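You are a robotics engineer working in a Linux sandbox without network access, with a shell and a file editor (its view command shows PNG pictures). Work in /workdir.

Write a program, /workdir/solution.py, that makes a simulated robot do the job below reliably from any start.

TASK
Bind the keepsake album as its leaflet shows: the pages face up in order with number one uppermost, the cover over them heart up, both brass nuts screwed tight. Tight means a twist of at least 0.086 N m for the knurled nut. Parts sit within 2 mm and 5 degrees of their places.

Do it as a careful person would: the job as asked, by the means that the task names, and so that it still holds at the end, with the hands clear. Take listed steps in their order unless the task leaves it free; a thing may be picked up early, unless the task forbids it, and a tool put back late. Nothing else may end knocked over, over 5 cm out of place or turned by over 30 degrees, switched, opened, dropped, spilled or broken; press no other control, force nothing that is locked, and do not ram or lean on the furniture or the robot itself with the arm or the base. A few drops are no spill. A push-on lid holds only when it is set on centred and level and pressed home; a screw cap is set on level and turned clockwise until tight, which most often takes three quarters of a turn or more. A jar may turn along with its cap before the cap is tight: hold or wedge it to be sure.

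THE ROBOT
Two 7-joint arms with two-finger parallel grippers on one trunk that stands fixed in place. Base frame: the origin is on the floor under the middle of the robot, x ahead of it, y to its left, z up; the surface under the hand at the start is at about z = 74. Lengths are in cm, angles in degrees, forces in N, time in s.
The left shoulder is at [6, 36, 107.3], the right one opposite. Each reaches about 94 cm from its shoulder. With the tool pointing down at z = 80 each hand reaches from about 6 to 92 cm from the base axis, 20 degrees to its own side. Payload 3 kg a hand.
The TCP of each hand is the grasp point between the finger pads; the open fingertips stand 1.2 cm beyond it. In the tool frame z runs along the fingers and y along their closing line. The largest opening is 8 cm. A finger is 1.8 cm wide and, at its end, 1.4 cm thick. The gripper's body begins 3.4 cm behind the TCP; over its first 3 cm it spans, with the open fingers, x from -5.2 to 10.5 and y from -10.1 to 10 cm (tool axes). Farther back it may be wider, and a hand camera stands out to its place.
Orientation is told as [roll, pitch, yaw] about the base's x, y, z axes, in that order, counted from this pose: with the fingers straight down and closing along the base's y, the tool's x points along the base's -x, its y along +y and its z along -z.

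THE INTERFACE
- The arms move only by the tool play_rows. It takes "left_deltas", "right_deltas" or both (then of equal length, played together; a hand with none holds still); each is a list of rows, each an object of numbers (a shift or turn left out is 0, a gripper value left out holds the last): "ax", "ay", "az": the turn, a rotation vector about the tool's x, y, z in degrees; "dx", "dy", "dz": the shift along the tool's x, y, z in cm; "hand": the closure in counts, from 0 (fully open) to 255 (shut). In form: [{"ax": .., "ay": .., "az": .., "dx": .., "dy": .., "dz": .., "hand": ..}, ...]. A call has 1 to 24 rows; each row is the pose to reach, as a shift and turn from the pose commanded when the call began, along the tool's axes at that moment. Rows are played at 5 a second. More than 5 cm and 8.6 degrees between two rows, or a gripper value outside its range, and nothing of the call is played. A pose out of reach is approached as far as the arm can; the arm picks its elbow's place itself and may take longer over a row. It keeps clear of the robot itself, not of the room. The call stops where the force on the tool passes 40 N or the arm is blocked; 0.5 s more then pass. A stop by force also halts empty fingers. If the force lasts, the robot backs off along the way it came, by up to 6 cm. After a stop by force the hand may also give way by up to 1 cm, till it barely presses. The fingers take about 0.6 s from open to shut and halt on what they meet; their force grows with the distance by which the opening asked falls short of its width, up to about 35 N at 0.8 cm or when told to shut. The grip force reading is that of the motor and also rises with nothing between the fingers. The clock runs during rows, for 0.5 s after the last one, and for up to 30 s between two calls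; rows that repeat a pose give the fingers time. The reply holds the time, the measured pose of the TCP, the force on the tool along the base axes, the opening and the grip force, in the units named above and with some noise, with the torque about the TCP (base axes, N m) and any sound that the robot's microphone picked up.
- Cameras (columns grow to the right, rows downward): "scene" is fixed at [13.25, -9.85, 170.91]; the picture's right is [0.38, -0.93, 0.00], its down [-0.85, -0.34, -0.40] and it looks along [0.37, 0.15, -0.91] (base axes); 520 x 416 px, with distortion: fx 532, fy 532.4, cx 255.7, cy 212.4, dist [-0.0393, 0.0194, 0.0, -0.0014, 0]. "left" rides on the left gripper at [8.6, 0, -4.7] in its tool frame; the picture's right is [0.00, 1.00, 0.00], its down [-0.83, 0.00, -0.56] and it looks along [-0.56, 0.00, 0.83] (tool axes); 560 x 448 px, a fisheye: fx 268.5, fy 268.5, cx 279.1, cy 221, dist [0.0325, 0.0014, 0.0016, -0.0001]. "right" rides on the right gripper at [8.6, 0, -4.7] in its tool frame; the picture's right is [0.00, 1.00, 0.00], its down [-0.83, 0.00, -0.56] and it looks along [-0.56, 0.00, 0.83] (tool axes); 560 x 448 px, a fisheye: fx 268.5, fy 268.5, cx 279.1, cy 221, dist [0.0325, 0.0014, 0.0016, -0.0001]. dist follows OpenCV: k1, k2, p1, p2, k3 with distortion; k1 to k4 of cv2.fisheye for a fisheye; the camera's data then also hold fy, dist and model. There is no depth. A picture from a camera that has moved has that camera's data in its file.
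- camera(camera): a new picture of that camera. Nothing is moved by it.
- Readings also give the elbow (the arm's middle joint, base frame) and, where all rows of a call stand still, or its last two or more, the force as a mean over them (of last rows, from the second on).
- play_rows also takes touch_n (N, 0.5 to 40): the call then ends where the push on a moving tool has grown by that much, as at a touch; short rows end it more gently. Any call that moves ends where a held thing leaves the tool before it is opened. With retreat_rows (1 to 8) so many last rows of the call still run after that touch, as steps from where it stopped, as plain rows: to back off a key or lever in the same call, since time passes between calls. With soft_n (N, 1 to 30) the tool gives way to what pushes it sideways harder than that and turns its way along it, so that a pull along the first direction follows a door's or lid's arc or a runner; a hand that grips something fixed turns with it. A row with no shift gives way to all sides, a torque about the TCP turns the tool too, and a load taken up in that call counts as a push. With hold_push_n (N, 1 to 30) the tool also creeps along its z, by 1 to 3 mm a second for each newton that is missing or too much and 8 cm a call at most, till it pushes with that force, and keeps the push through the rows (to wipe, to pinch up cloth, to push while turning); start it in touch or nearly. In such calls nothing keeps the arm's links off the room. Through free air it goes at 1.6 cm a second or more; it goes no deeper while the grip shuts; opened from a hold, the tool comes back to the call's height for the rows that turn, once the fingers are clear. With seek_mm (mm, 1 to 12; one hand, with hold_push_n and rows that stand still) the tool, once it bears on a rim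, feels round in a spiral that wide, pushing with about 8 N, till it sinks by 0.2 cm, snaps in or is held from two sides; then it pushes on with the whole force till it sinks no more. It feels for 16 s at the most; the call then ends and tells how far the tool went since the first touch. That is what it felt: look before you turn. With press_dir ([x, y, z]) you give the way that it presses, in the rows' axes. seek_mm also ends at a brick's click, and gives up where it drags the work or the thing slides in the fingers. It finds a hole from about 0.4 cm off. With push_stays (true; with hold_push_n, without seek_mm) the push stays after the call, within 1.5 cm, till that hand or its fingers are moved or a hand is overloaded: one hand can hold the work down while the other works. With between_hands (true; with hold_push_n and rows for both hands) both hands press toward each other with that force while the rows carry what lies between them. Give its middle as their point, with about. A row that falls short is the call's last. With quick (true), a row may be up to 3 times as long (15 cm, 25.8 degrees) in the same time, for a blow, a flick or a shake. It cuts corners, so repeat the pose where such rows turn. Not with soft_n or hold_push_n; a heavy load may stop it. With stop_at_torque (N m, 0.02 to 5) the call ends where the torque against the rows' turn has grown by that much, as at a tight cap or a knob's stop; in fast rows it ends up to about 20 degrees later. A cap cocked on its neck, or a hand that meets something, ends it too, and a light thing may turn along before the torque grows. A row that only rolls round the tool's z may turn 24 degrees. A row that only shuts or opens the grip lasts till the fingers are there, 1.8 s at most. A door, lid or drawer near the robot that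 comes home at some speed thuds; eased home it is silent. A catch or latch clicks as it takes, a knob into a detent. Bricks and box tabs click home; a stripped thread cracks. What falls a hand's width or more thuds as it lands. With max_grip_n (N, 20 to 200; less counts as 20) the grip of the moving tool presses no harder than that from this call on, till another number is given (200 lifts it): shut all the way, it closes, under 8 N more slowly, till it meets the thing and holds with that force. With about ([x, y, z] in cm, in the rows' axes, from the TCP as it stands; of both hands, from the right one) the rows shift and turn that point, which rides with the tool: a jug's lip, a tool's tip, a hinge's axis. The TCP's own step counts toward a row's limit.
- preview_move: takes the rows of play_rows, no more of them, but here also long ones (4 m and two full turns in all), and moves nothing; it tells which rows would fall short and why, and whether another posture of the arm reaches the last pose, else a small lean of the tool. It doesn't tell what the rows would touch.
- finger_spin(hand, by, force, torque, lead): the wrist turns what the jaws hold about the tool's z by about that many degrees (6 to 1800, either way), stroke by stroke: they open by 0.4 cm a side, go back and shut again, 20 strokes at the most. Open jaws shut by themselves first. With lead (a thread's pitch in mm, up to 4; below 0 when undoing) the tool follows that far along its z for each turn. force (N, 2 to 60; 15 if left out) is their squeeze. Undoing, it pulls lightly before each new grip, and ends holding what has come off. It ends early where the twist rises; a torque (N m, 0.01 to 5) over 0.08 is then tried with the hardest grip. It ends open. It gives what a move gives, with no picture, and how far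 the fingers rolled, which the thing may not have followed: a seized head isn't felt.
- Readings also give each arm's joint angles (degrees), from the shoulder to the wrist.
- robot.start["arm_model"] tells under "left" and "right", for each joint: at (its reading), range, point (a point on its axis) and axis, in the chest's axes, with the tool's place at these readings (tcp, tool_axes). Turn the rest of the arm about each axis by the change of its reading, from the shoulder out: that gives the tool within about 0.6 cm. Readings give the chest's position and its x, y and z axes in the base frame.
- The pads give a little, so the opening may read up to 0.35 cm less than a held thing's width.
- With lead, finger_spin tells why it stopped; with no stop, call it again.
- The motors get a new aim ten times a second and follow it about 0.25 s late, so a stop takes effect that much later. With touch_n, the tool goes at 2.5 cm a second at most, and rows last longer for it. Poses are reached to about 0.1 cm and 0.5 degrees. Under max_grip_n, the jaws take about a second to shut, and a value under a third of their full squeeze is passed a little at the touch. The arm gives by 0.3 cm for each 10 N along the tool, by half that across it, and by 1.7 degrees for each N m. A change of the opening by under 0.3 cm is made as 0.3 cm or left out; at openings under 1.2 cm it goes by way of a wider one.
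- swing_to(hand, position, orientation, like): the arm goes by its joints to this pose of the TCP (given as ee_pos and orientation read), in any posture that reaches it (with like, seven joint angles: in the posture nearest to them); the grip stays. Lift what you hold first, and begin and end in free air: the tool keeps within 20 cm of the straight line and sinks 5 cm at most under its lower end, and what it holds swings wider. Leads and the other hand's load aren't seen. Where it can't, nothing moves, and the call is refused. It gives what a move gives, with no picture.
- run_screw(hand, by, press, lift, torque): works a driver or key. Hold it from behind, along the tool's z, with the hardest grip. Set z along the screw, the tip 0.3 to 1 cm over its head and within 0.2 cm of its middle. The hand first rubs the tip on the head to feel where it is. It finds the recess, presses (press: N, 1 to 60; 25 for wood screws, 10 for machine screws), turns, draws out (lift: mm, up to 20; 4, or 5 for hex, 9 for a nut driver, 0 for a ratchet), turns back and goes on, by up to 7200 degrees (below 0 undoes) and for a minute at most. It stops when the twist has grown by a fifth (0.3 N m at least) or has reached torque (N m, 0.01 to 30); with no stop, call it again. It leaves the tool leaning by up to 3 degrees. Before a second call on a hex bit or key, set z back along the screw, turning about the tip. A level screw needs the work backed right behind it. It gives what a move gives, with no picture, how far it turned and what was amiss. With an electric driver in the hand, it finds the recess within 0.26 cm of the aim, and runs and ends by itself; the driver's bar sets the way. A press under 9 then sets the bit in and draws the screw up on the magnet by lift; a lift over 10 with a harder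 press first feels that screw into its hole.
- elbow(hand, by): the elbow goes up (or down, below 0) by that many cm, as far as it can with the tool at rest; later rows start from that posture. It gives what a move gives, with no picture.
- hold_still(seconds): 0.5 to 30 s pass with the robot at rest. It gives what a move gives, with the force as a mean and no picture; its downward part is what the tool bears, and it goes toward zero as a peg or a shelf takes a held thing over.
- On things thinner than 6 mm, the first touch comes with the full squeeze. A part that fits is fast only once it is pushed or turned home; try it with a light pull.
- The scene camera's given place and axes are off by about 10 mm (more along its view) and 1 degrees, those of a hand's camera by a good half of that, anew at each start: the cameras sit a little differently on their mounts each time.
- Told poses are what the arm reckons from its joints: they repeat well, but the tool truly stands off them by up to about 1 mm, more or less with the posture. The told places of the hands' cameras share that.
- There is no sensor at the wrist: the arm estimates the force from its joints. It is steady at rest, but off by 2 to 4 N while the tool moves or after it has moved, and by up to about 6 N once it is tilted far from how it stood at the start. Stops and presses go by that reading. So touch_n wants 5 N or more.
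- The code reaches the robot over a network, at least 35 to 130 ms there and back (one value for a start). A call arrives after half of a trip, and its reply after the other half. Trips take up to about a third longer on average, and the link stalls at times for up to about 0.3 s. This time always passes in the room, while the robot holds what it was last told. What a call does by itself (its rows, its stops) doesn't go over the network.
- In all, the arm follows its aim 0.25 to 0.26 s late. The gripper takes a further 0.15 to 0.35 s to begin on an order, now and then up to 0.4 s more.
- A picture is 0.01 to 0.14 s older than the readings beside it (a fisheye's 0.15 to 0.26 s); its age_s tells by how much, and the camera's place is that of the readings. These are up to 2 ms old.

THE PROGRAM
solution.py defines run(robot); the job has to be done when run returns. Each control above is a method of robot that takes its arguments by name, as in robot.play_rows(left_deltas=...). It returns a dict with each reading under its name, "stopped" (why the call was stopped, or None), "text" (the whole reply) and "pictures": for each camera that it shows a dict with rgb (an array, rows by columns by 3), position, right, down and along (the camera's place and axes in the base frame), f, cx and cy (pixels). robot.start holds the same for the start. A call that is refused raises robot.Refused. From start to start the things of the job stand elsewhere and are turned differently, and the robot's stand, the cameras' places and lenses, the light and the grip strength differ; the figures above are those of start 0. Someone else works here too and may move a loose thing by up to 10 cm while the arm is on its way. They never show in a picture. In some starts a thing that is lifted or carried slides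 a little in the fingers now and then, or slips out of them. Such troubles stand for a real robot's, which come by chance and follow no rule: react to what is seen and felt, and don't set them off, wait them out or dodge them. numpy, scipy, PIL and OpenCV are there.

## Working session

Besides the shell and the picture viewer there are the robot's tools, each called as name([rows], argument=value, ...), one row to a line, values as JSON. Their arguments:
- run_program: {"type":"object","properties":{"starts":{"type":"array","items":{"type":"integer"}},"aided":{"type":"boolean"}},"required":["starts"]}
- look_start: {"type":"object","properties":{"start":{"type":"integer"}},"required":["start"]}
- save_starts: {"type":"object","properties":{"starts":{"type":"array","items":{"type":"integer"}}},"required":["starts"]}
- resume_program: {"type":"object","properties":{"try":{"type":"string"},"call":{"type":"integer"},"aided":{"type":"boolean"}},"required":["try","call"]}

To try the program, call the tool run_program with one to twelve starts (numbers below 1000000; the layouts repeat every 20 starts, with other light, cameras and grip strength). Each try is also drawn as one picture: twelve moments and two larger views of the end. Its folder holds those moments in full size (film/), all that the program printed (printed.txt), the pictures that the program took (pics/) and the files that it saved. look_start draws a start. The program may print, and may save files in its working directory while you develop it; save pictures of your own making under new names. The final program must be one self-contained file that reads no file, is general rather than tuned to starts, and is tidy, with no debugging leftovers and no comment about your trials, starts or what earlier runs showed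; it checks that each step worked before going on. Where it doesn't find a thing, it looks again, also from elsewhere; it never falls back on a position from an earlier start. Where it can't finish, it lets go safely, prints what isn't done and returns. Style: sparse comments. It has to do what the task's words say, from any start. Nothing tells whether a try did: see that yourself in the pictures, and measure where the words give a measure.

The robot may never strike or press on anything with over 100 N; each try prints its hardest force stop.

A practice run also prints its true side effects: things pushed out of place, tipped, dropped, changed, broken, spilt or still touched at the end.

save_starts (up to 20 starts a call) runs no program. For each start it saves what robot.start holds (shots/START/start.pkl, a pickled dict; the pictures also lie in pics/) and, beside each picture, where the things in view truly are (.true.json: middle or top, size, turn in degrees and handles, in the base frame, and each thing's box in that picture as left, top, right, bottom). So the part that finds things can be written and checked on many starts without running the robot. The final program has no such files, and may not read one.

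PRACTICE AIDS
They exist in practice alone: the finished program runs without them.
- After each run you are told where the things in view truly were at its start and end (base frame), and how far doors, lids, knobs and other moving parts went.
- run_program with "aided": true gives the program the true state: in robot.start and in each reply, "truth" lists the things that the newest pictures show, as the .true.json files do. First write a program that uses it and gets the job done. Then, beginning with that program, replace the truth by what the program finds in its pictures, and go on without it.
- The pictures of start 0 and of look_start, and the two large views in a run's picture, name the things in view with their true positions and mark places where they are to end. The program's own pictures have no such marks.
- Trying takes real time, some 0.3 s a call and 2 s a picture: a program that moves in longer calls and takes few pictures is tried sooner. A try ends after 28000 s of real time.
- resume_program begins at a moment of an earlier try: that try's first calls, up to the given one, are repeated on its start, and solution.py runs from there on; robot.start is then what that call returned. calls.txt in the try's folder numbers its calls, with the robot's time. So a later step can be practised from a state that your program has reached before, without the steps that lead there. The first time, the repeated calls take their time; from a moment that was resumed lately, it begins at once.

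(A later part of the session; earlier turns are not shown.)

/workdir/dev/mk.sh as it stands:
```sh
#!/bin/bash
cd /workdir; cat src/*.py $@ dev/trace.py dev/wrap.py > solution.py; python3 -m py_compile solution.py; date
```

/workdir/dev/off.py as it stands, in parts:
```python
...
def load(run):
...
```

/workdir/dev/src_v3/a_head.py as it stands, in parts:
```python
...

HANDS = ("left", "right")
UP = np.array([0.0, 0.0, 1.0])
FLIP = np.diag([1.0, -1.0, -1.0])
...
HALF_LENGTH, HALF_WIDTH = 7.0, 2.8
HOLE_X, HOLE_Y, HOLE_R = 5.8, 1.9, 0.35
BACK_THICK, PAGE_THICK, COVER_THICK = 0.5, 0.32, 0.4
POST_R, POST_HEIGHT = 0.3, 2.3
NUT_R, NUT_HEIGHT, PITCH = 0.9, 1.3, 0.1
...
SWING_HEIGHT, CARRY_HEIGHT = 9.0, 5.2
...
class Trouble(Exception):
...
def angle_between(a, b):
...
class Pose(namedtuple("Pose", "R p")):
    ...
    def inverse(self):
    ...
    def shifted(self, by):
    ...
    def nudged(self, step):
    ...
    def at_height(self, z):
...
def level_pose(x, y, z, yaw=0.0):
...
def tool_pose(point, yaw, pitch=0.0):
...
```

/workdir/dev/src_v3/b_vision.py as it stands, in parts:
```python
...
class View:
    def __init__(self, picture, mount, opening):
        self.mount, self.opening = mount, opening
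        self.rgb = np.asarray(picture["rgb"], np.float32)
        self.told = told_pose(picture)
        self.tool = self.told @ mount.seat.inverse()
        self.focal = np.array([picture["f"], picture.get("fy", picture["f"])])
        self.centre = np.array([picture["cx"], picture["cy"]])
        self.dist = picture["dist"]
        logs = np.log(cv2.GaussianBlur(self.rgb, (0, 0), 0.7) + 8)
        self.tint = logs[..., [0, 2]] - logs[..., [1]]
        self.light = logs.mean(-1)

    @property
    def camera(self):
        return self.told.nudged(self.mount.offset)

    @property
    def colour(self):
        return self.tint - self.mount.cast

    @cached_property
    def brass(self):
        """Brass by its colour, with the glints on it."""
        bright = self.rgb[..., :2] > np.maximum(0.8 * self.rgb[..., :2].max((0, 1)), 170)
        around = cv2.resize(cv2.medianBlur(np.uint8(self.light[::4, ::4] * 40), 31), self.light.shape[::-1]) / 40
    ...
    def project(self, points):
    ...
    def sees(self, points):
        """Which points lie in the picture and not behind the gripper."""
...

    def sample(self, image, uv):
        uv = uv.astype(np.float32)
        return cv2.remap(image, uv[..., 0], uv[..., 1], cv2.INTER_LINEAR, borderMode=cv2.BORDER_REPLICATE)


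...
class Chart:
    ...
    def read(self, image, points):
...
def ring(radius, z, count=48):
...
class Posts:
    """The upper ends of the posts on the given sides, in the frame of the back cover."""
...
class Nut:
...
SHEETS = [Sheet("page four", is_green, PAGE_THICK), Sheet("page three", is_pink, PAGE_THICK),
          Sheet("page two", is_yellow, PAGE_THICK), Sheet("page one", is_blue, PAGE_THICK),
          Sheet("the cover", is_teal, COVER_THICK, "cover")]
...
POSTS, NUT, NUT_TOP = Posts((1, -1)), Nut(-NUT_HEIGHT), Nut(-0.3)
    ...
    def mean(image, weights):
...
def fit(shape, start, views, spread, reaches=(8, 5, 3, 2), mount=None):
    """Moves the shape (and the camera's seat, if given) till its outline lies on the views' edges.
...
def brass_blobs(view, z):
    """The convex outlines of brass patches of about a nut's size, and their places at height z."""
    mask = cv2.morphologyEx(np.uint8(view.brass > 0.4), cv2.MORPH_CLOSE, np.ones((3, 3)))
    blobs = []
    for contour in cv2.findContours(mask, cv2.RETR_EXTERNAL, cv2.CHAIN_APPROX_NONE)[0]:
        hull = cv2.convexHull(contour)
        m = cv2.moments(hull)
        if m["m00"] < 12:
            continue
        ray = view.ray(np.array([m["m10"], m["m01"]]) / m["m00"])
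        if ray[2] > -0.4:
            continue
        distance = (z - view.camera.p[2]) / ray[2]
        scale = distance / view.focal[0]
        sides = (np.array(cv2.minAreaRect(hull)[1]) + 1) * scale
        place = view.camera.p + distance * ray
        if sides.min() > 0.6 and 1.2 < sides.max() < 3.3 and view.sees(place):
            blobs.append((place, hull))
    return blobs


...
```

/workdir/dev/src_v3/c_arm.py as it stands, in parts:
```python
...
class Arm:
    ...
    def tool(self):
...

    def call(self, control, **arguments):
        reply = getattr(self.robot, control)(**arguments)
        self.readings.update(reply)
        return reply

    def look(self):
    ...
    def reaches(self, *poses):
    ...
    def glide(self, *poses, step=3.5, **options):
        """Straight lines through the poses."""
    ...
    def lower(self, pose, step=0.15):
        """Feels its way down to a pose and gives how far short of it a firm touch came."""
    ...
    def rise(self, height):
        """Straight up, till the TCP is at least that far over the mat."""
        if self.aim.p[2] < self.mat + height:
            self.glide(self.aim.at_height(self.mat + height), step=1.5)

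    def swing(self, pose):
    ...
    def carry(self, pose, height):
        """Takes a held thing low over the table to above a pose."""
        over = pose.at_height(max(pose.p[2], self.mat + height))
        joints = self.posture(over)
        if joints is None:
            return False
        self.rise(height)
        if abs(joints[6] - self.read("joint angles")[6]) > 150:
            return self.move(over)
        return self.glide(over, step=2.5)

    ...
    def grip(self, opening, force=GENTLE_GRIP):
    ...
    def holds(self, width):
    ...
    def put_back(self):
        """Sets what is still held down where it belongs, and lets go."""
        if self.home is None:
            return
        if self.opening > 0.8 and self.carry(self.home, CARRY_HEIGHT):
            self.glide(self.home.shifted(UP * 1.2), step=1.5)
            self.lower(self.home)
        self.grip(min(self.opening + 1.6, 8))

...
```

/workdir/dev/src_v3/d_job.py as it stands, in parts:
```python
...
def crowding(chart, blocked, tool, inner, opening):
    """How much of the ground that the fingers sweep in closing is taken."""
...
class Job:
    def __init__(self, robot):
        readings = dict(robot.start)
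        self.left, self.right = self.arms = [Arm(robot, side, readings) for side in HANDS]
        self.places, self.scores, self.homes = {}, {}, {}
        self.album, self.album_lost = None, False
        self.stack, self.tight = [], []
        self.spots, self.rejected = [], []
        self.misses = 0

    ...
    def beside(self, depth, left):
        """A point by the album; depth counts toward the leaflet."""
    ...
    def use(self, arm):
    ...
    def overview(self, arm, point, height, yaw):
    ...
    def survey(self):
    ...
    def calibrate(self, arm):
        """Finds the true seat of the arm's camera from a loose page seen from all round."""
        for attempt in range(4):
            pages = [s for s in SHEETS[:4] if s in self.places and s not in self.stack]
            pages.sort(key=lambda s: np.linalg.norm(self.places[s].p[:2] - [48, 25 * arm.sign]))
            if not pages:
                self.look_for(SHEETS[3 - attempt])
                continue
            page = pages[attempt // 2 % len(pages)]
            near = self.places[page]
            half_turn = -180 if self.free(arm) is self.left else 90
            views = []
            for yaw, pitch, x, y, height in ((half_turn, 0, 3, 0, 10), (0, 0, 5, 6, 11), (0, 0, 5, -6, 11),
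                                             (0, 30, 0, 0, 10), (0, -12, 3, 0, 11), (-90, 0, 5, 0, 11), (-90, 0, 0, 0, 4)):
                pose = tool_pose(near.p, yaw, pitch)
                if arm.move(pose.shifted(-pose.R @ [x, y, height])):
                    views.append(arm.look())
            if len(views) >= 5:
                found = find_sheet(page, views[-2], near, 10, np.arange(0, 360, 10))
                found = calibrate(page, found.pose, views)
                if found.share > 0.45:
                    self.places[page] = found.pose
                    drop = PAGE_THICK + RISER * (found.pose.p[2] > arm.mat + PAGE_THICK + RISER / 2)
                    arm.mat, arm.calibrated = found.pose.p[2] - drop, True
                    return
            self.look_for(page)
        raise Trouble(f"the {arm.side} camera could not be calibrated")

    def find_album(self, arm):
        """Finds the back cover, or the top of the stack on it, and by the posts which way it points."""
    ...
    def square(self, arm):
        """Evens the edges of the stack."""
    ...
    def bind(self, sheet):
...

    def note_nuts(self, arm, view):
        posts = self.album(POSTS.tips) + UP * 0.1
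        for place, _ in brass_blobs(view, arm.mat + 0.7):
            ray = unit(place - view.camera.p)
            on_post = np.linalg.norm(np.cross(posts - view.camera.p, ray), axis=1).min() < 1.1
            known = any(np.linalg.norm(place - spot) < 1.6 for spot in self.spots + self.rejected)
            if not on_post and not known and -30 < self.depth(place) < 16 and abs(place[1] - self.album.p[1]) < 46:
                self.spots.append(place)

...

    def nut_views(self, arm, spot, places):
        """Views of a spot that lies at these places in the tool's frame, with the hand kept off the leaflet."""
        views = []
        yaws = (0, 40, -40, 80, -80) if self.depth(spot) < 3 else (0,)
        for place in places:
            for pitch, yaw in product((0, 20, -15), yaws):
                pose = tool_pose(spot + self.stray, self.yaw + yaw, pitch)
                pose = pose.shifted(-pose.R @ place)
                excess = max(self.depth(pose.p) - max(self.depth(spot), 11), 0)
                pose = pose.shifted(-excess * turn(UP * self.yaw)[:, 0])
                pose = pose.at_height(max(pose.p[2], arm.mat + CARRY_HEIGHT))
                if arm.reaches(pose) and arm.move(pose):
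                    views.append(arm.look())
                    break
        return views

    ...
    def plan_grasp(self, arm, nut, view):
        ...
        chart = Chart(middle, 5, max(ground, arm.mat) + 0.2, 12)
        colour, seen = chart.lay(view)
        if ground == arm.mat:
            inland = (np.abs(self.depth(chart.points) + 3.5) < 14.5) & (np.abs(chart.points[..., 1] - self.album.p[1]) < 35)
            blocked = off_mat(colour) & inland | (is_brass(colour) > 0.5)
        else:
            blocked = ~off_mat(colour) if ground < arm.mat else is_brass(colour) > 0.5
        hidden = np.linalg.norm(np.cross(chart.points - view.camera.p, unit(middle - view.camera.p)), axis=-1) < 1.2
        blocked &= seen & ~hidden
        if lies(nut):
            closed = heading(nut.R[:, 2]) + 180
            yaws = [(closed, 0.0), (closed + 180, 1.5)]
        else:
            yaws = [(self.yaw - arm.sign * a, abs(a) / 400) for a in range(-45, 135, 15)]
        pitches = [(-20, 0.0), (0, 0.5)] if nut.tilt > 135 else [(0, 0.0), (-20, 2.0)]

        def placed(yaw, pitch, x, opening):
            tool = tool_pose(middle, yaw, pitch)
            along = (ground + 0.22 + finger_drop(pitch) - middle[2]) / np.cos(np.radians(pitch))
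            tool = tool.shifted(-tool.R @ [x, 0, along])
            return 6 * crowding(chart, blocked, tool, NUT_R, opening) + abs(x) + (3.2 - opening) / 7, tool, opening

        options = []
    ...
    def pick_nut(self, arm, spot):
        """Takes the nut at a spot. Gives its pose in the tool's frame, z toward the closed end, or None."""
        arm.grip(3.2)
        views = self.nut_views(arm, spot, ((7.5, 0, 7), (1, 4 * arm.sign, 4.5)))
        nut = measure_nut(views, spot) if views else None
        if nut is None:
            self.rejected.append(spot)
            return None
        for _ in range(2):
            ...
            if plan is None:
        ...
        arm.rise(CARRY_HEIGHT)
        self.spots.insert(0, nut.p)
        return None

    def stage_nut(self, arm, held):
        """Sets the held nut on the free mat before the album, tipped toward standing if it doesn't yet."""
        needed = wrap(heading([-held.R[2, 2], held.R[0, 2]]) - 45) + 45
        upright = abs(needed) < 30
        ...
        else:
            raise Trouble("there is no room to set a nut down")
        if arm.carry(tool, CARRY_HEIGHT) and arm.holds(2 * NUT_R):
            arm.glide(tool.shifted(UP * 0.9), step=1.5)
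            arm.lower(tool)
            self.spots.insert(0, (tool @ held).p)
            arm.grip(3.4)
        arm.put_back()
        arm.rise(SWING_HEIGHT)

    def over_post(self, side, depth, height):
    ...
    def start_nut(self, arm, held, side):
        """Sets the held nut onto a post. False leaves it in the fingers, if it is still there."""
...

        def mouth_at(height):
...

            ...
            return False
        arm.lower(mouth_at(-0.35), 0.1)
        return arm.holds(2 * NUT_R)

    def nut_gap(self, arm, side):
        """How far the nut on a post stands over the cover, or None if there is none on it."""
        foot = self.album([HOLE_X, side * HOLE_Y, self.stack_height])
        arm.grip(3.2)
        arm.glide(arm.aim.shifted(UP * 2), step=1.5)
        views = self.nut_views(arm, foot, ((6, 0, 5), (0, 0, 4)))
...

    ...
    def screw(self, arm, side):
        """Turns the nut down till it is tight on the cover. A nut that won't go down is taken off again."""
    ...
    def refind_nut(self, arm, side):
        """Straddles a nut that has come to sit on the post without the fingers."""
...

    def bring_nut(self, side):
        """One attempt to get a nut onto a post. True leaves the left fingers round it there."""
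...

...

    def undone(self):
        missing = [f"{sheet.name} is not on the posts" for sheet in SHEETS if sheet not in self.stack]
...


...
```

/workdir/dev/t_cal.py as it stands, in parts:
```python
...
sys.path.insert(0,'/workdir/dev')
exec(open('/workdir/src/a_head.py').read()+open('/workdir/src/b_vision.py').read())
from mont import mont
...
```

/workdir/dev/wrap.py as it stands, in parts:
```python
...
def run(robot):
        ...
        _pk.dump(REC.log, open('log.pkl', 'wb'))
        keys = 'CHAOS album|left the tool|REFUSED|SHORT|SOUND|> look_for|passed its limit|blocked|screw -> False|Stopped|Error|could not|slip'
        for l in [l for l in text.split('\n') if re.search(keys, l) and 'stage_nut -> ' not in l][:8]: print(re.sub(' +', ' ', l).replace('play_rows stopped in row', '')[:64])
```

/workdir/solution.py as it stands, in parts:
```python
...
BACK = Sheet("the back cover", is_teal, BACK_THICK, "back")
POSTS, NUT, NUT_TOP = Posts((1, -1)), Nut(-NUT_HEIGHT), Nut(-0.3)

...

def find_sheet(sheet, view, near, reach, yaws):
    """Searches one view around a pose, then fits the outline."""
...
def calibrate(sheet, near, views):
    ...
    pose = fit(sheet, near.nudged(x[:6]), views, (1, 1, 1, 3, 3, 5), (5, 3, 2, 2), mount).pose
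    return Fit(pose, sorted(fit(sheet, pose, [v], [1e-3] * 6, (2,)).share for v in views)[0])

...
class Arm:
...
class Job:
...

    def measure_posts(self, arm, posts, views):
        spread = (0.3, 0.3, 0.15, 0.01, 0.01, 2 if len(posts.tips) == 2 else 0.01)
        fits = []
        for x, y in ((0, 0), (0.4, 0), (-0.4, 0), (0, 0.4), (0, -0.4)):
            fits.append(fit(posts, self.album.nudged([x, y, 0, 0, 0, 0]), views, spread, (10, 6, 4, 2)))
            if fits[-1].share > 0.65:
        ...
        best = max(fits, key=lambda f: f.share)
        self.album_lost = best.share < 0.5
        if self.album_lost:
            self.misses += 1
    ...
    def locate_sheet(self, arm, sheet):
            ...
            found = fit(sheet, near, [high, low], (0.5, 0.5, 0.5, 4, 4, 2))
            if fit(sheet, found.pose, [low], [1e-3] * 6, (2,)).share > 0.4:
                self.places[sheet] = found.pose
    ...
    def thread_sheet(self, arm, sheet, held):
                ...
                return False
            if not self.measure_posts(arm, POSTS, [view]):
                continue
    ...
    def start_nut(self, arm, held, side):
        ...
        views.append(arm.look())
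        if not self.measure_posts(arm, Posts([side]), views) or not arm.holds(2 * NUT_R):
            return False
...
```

```bash
cd /workdir && cat > dev/patch4.py <<'E'
def sub(path, old, new):
    s = open(path).read()
    assert s.count(old) == 1, (path, s.count(old), old)
    open(path, 'w').write(s.replace(old, new))
B, C, D = 'src/b_vision.py', 'src/c_arm.py', 'src/d_job.py'

sub(B, '''        self.light = logs.mean(-1)
''', '''        self.light = logs.mean(-1)
        self.left_out = np.zeros(self.light.shape, np.uint8)
''')
sub(B, '''    def sample(self, image, uv):''', '''    def leave_out(self, cloud):
        if self.sees(cloud).any():
            cv2.fillConvexPoly(self.left_out, cv2.convexHull(np.int32(np.round(self.project(cloud)))), 1)

    def sample(self, image, uv):''')
sub(B, '''    mask = cv2.morphologyEx(np.uint8(view.brass > 0.4), cv2.MORPH_CLOSE, np.ones((3, 3)))
''', '''    mask = cv2.morphologyEx(np.uint8(view.brass * (1 - view.left_out) > 0.4), cv2.MORPH_CLOSE, np.ones((3, 3)))
''')

sub(C, '''        """Straight up, till the TCP is at least that far over the mat."""
        if self.aim.p[2] < self.mat + height:
            self.glide(self.aim.at_height(self.mat + height), step=1.5)
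''', '''        """Straight up, also past a slip, till the TCP is at least that far over the mat."""
        for _ in range(2):
            if self.aim.p[2] < self.mat + height:
                self.glide(self.aim.at_height(self.mat + height), step=1.5)
''')
sub(C, '''        self.rise(height)
        if abs(joints[6]''', '''        self.rise(height)
        if self.empty:
            return False
        if abs(joints[6]''')
sub(C, '''    def call(self, control, **arguments):''', '''    @property
    def empty(self):
        return self.opening < 0.8

    def call(self, control, **arguments):''')
sub(C, '''        if self.opening > 0.8 and self.carry(self.home, CARRY_HEIGHT):''', '''        if self.carry(self.home, CARRY_HEIGHT):''')

sub(D, '''        self.spots, self.rejected = [], []
''', '''        self.spots, self.rejected, self.bad_grasps = [], [], []
        self.album_clear = True
''')
s = open(D).read()
a, b = s.index('    def note_nuts('), s.index('    def nut_views(')
s = s[:a] + '''    def foot(self, side):
        """Where a post comes out of the stack."""
        return self.album([HOLE_X, side * HOLE_Y, self.stack_height])

    def post_distance(self, points, side):
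        return np.linalg.norm((points - self.foot(side))[..., :2], axis=-1)

    def post_radius(self, side):
        return NUT_R if side in self.tight else POST_R

    def without_posts(self, view):
        """The view with the posts, and the tight nuts on them, left out of its brass patches."""
        for side in (1, -1):
            top = NUT_HEIGHT if side in self.tight else POST_HEIGHT - self.stack_height
            view.leave_out(self.foot(side) + np.vstack([ring(self.post_radius(side) + 0.15, z) for z in (0, top + 0.15)]))
        return view

    def nut_spots(self, arm, view, on_album):
        """The places of brass patches that haven't been looked at yet, on the album or off it."""
        eye, spots = view.camera.p, []
        for low, _ in brass_blobs(self.without_posts(view), arm.mat + 0.7):
            high = low + (eye - low) * (BACK_THICK + self.stack_height) / (eye[2] - low[2])
            over_album = (np.abs(self.album.inverse()(high)[:2]) < [HALF_LENGTH + 0.3, HALF_WIDTH + 0.3]).all()
            place = high if over_album else low
            new = all(np.linalg.norm(place - spot) > 1.6 for spot in self.rejected)
            if over_album == on_album and new and -30 < self.depth(place) < 16 and abs(place[1] - self.album.p[1]) < 46:
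                spots.append(place)
        return spots

    def next_spot(self):
        """Where a loose nut seems to be. One that has fallen on the album is in the way, so it comes first."""
        if not self.album_clear:
            arm = self.use(self.left)
            arm.grip(8)
            fallen = self.nut_spots(arm, self.overview(arm, self.beside(6, 3) + self.stray, 12, self.yaw), True)
            if fallen:
                return fallen[0]
            self.album_clear = True
        for arm, depth, left, yaw in ((self.left, -13, -2, 0), (self.right, -4, -22, 90), (self.left, -4, 22, -90),
                                      (self.left, 0, 0, 0), (self.right, -10, -26, 0), (self.left, -10, 24, 0)):
            if not self.spots:
                self.use(arm).grip(8)
                view = self.overview(arm, self.beside(depth, left) + 2 * self.stray, 21, self.yaw + yaw)
                self.spots = self.nut_spots(arm, view, False)
        if self.spots:
            return self.spots.pop(0)
        self.rejected.clear()
        self.misses += 1
        return None

''' + s[b:]
a, b = s.index('    def bring_nut('), s.index('    def undone(')
s = s[:a] + '''    def bring_nut(self, sides):
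        """One attempt to get a nut onto a free post. Gives that post, with the left fingers round the nut, or None."""
        spot = self.next_spot()
        if spot is None:
            return None
        for side in sides:
            if self.post_distance(spot, side) < 0.8 and self.refind_nut(self.use(self.left), side):
                return side
        upright = tool_pose(spot, self.yaw)
        able = [a for a in self.arms if a.reaches(upright.shifted(UP * 0.7), upright.shifted(UP * CARRY_HEIGHT))]
        arm = self.use(able[0] if able else min(self.arms, key=lambda a: np.linalg.norm(spot - a.shoulder)))
        held = self.pick_nut(arm, spot)
        if held is None:
            self.misses += 1
            return None
        ready = arm is self.left and angle_between(held.R[:, 2], -UP) < 5 and abs(held.p[0]) < 0.15
        if ready and self.start_nut(arm, held, sides[0]):
            return sides[0]
        if not self.stage_nut(arm, held):
            print("The fingers have lost a nut; looking for it.")
        return None

    def fasten(self):
        """Screws one more nut tight."""
        sides = sorted({1, -1} - set(self.tight), key=lambda side: self.depth(self.foot(side)))
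        for _ in range(16):
            if self.album_lost:
                self.find_album(self.left)
            side = self.bring_nut(sides)
            if side and self.screw(self.left, side):
                self.tight.append(side)
                return
            self.album_clear = False
        raise Trouble("a nut could not be screwed on")

    def do(self):
        self.survey()
        self.find_album(self.right)
        for sheet in SHEETS:
            self.bind(sheet)
            self.stack.append(sheet)
        while len(self.tight) < 2:
            self.fasten()
        self.square(self.use(self.left))

''' + s[b:]
open(D, 'w').write(s)

sub(D, '''                    views.append(arm.look())
                    break
''', '''                    views.append(self.without_posts(arm.look()))
                    break
''')
sub(D, '''        blocked &= seen & ~hidden
''', '''        blocked &= seen & ~hidden
        for side in (1, -1):
            blocked |= self.post_distance(chart.points, side) < self.post_radius(side) + 0.3
''')
sub(D, '''            return 6 * crowding(chart, blocked, tool, NUT_R, opening) + abs(x) + (3.2 - opening) / 7, tool, opening
''', '''            failed = sum(np.linalg.norm(bad.p - tool.p) < 0.6 and angle_between(bad.R[:, 0], tool.R[:, 0]) < 17
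                         for bad in self.bad_grasps)
            cost = 6 * crowding(chart, blocked, tool, NUT_R, opening) + abs(x) + (3.2 - opening) / 7 + 1.5 * failed
            return cost, tool, opening
''')
sub(D, '''        if nut is None:
            self.rejected.append(spot)
''', '''        if nut is None or any(self.post_distance(nut.p, side) < 1.2 for side in self.tight):
            self.rejected.append(spot)
''')
sub(D, '''            views.append(arm.look())
            again = measure_nut''', '''            views.append(self.without_posts(arm.look()))
            again = measure_nut''')
sub(D, '''        self.spots.insert(0, nut.p)
        return None
''', '''        self.bad_grasps.append(tool)
        self.spots.insert(0, nut.p)
        return None
''')
sub(D, '''        """Sets the held nut on the free mat before the album, tipped toward standing if it doesn't yet."""
''', '''        """Sets the held nut on the free mat before the album, tipped toward standing. False if it is lost."""
''')
sub(D, '''        if arm.carry(tool, CARRY_HEIGHT) and arm.holds(2 * NUT_R):
            arm.glide(tool.shifted(UP * 0.9), step=1.5)
            arm.lower(tool)
            self.spots.insert(0, (tool @ held).p)
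            arm.grip(3.4)
        arm.put_back()
        arm.rise(SWING_HEIGHT)
''', '''        arrived = arm.carry(tool, CARRY_HEIGHT) and arm.glide(tool.shifted(UP * 0.9), step=1.5)
        lost = arm.empty
        if arrived and not lost:
            arm.lower(tool)
            self.spots.insert(0, (tool @ held).p)
            arm.grip(3.4)
        arm.put_back()
        arm.rise(SWING_HEIGHT)
        return not lost
''')
sub(D, '''        arm.lower(mouth_at(-0.35), 0.1)
        return arm.holds(2 * NUT_R)
''', '''        return arm.lower(mouth_at(-0.35), 0.1) < 0.6 and arm.holds(2 * NUT_R)
''')
sub(D, '''        foot = self.album([HOLE_X, side * HOLE_Y, self.stack_height])
        arm.grip(3.2)
''', '''        foot = self.foot(side)
        arm.grip(3.2)
''')
E
python dev/patch4.py && cat dev/t_posts.py && grep -h "lower -> " runs/012_start*/trace.txt -A1 | grep -B1 "start_nut ->" | grep lower | awk '{print $NF}' | sort | uniq -c; grep -h "nut_gap ->" runs/012*/trace.txt | awk '{print $4}' | sort | uniq -c | tr '\n' ' '
```

```text
exec(open('dev/off.py').read())
import re,os,sys
from multiprocessing import Pool
def one(r):
    f=f'runs/{r}/trace.txt'; f=f if os.path.exists(f) else f'runs/{r}/printed.txt'
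    V=load(r); ks=sorted(V); out=[]; cur=''
    for l in open(f):
        m=re.search(r'> (bind|fasten) \[(.*)\]',l)
        if m: cur=m.group(2)[-5:]
        m=re.search(r'\[(\d+)\] measure_posts ->',l)
        if not m: continue
        k=int(m.group(1)); T=[t for j in ks if j<=k for t in V[j].rd['truth'] if 'back' in t['name']][-1]
        if T['tilt']>1: continue
        P=level_pose(*T['centre'][:2],75.45,90)
        single=cur in('1','-1')
        views=[V[ks[ks.index(k)-1]],V[k]] if single else [V[k]]
        posts=Posts([int(cur)]) if single else POSTS
        res=[fit(posts,P.nudged([*d,0,0,0,0]),views,(0.3,0.3,0.15,.01,.01,.01 if single else 2),(10,6,4,2)) for d in ((.1,.1),(-.1,-.1),(.1,-.1))]
        tips=np.array([f.pose(posts.tips) for f in res]); err=tips.mean(1)-P(posts.tips).mean(0)
        out.append((r,k,cur,min(f.share for f in res),np.ptp(tips,axis=0)[:,:2].max(),*err.mean(0),np.abs(err[:,2]).max()))
    return out
if __name__=='__main__':
    R=[os.path.basename(x) for x in sorted(glob.glob('runs/009*')+glob.glob('runs/012*'))]
    with Pool(2) as P: O=sum(P.map(one,R),[])
    for c in (' four','three','e two','e one','cover','1','-1'):
        a=np.array([o[3:] for o in O if o[2]==c])
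        print(c,len(a),'share min/p10/med',np.percentile(a[:,0],[0,10,50]),'scatter p90/max',np.percentile(a[:,1],[90,100]),'err mean',a[:,2:5].mean(0),'sd',a[:,2:5].std(0),'zmax %.2f'%a[:,5].max())
     17 0.00
      1 0.22
      1 0.23
      2 0.27
      2 0.29
      1 0.30
      2 -0.01       1 -0.03       1 -0.04       1 -0.08       4 0.01       1 0.02       1 0.03       2 0.04       1 0.06       3 0.07       1 0.08       1 0.09       2 0.10       1 0.12       2 0.13 
```

```bash
cd /workdir && cat > dev/patch5.py <<'E'
exec(open('dev/patch4.py').read().split("sub(B,")[0])
sub(D, '''        if nut is None or any(self.post_distance(nut.p, side) < 1.2 for side in self.tight):
            self.rejected.append(spot)
            return None
''', '''        if nut is None:
            self.rejected.append(spot)
            return None
        if any(self.post_distance(nut.p, side) < 0.5 for side in (1, -1)):
            return None
''')
E
python dev/patch5.py
cat > dev/t_posts2.py <<'E'
exec(open('dev/off.py').read())
import re,os,sys
from multiprocessing import Pool
def one(r):
    f=f'runs/{r}/trace.txt'; f=f if os.path.exists(f) else f'runs/{r}/printed.txt'
    V=load(r); ks=sorted(V); out=[]; cur=''
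    for l in open(f):
        m=re.search(r'> (bind|fasten) \[(.*)\]',l)
        if m: cur=m.group(2)[-5:]
        m=re.search(r'\[(\d+)\] measure_posts ->',l)
        if not m: continue
        k=int(m.group(1)); T=[t for j in ks if j<=k for t in V[j].rd['truth'] if 'back' in t['name']][-1]
        if T['tilt']>1 or cur in('1','-1'): continue
        P=level_pose(*T['centre'][:2],75.45,90)
        f=fit(POSTS,P.nudged([.1,.1,0,0,0,0]),[V[k]],(0.3,0.3,0.15,.01,.01,2),(10,6,4,2))
        e=[fit(Posts([s]),f.pose,[V[k]],[1e-3]*6,(2,)).share for s in (1,-1)]
        out.append((r,k,cur,f.share,min(e)))
    return out
if __name__=='__main__':
    R=[os.path.basename(x) for x in sorted(glob.glob('runs/009*')+glob.glob('runs/012*'))]
    with Pool(2) as P: O=sum(P.map(one,R),[])
    for c in (' four','three','e two','e one','cover'):
        a=np.array([o[3:] for o in O if o[2]==c])
        print(c,len(a),np.percentile(a[:,0],[0,10,50]),np.sort(a[:,1])[:6])
E
python dev/t_posts2.py; grep -n "CHAOS album" -A40 runs/014_start219/trace.txt | sed 's/  */ /g' | cut -c1-140 | grep -v "held_sheet\|lower -> 0.00" | head -40
```

```text
 four 24 [0.21 0.71 0.79] [0.21 0.62 0.64 0.66 0.66 0.69]
three 26 [0.67 0.68 0.73] [0.59 0.6  0.61 0.61 0.63 0.63]
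e two 23 [0.64 0.76 0.86] [0.53 0.62 0.66 0.66 0.76 0.76]
e one 26 [0.67 0.84 0.89] [0.38 0.5  0.66 0.67 0.69 0.7 ]
cover 23 [0.58 0.71 0.79] [0.28 0.3  0.59 0.62 0.63 0.68]
35: CHAOS album moved [-0.1 -3.8 0. 0. 0. 4.4]
36-[100] bind -> None four[46.8, 4.3, 76.0] y-95.0 t0
37-[100 t129] > bind [page three]
38- [107] locate_sheet -> V three[47.7, 29.4, 76.1] y-90.0 t0
39- [107] is_seated -> False three[47.7, 29.4, 76.1] y-90.0 t0
41- [110] pick_sheet -> <[ 0.05 -0. 0.66] rf[0. 0. 0.]> three[47.7, 29.4, 76.1] y-90.0 t1
44- fit measure_posts Fit(<[50.37 4.32 75.36] r[ 0. 0. 90.2]> 0.14)
45- fit measure_posts Fit(<[50.19 4.99 75.46] r[ 0. 0. 88.7]> 0.36)
46- fit measure_posts Fit(<[50.34 4.02 75.36] r[ 0. 0. 90.]> 0.16)
47- fit measure_posts Fit(<[50.24 4.29 75.37] r[ 0. 0. 89.]> 0.14)
48- fit measure_posts Fit(<[50.87 4.06 75.47] r[ 0. 0. 88.4]> 0.54)
49- [115] measure_posts -> True 
54- [121] thread_sheet -> True three[50.9, 4.0, 76.1] y-92.0 t11
55- fit bind Fit(<[50.95 4.03 76.31] r[ 8.8 7.3 88.2]> 0.99)
56- [124] is_seated -> False three[50.9, 4.0, 76.1] y-92.0 t11
57- [131] locate_sheet -> V three[50.9, 4.0, 76.1] y-92.0 t11
58- [131] is_seated -> False three[50.9, 4.0, 76.1] y-92.0 t11
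60- [134] pick_sheet -> <[-0.02 -0. 0.91] rf[0. 0. 0.]> three[50.9, 4.0, 76.1] y-91.0 t11
63- fit measure_posts Fit(<[50.98 4.01 75.79] r[ 0. -0. 88.6]> 0.53)
64- fit measure_posts Fit(<[51.01 4.42 75.58] r[ 0. 0. 88.2]> 0.22)
65- fit measure_posts Fit(<[50.09 3.79 75.51] r[ 0. 0. 81.1]> 0.30)
66- fit measure_posts Fit(<[50.62 3.92 74.7 ] r[-0. 0. 89.]> 0.49)
67- fit measure_posts Fit(<[51.05 4.01 75.21] r[ 0. 0. 87.4]> 0.52)
68- [139] measure_posts -> True 
69- CHAOS drop at [50.92 4.05 79.25] w 0.04
70- [144] thread_sheet -> False three[50.9, 4.0, 76.1] y-91.0 t11
71-The fingers have lost page three; looking for it.
72- [151] locate_sheet -> V three[50.9, 4.0, 76.1] y-91.0 t11
73- [151] is_seated -> False three[50.9, 4.0, 76.1] y-91.0 t11
75- [154] pick_sheet -> <[ 0. -0. 0.88] rf[0. 0. 0.]> three[50.9, 4.1, 76.0] y-91.0 t10
```

```bash
cd /workdir && cat > dev/patch6.py <<'E'
exec(open('dev/patch4.py').read().split("sub(B,")[0])
sub(B, '''def find_sheet(sheet, view, near, reach, yaws):''', '''def agreement(shape, pose, views):
    """The share of the outline that lies on edges, with the shape kept where it is."""
    return fit(shape, pose, views, [1e-3] * 6, (2,)).share


def find_sheet(sheet, view, near, reach, yaws):''')
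sub(B, '''sorted(fit(sheet, pose, [v], [1e-3] * 6, (2,)).share for v in views)[0])''', '''min(agreement(sheet, pose, [v]) for v in views))''')
sub(D, '''fit(sheet, found.pose, [low], [1e-3] * 6, (2,)).share > 0.4''', '''agreement(sheet, found.pose, [low]) > 0.4''')
sub(D, '''    def measure_posts(self, arm, posts, views):
        spread = (0.3, 0.3, 0.15, 0.01, 0.01, 2 if len(posts.tips) == 2 else 0.01)
''', '''    def measure_posts(self, arm, sides, views):
        spread = (0.3, 0.3, 0.15, 0.01, 0.01, 2 if len(sides) == 2 else 0.01)
''')
sub(D, '''fits.append(fit(posts, self.album''', '''fits.append(fit(Posts(sides), self.album''')
sub(D, '''        self.album_lost = best.share < 0.5
''', '''        self.album_lost = best.share < 0.5 or min(agreement(Posts([s]), best.pose, views) for s in sides) < 0.25
''')
sub(D, '''self.measure_posts(arm, POSTS, [view])''', '''self.measure_posts(arm, SIDES, [view])''')
sub(D, '''self.measure_posts(arm, Posts([side]), views)''', '''self.measure_posts(arm, [side], views)''')
sub(B, '''Posts((1, -1))''', '''Posts(SIDES)''')
sub('src/a_head.py', '''HANDS = ("left", "right")
''', '''HANDS, SIDES = ("left", "right"), (1, -1)
''')
s = open(D).read().replace('for side in (1, -1)', 'for side in SIDES').replace('{1, -1} - set(self.tight)', 'set(SIDES) - set(self.tight)')
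open(D, 'w').write(s)
E
python dev/patch6.py
cat > dev/chaos2.py <<'E'


# ---- dev chaos: lets go of nuts at random near the album, to practise recovery
import random as _rnd
_C = {'n': 0, 'rng': None, 'job': None}
_play0 = Arm.play
def _play(s, poses, **o):
    if _C['rng'] is None: _C['rng'] = _rnd.Random(float(s.robot.start['left_ee_pos'][0]) + float(s.robot.start['pictures']['left']['rgb'].mean()) + SALT)
    r, job = _C['rng'], _C['job']
    if s.home is not None and 1 < s.opening < 3 and _C['n'] < 3:
        near = [k for k, p in enumerate(poses) if (np.abs(job.album.inverse()(p.p)[:2]) < [7.8, 3.6]).all()]
        if near and r.random() < 0.45:
            _C['n'] += 1
            k = r.choice(near); _play0(s, poses[:k + 1], **o)
            home = s.home; s.grip(s.opening + 1.2); s.call('hold_still', seconds=0.5); s.rise(6.2); s.grip(0); s.home = home
            print('  CHAOS drop at', poses[k].p, 'w', s.opening)
            return False
    return _play0(s, poses, **o)
Arm.play = _play
_init0 = Job.__init__
def _init(s, robot):
    _init0(s, robot); _C['job'] = s
Job.__init__ = _init
SALT = 0
E
sed -i 's/s.rise(6.2); s.grip(0)/_play0(s, [s.aim.shifted(UP * 1.5)]); s.grip(0)/' dev/chaos2.py
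sed -i "s/keys = 'CHAOS album|/keys = 'CHAOS|/" dev/wrap.py
dev/mk.sh dev/chaos2.py; python -m pyflakes solution.py 2>/dev/null | head
```

```text
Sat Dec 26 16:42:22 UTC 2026
```

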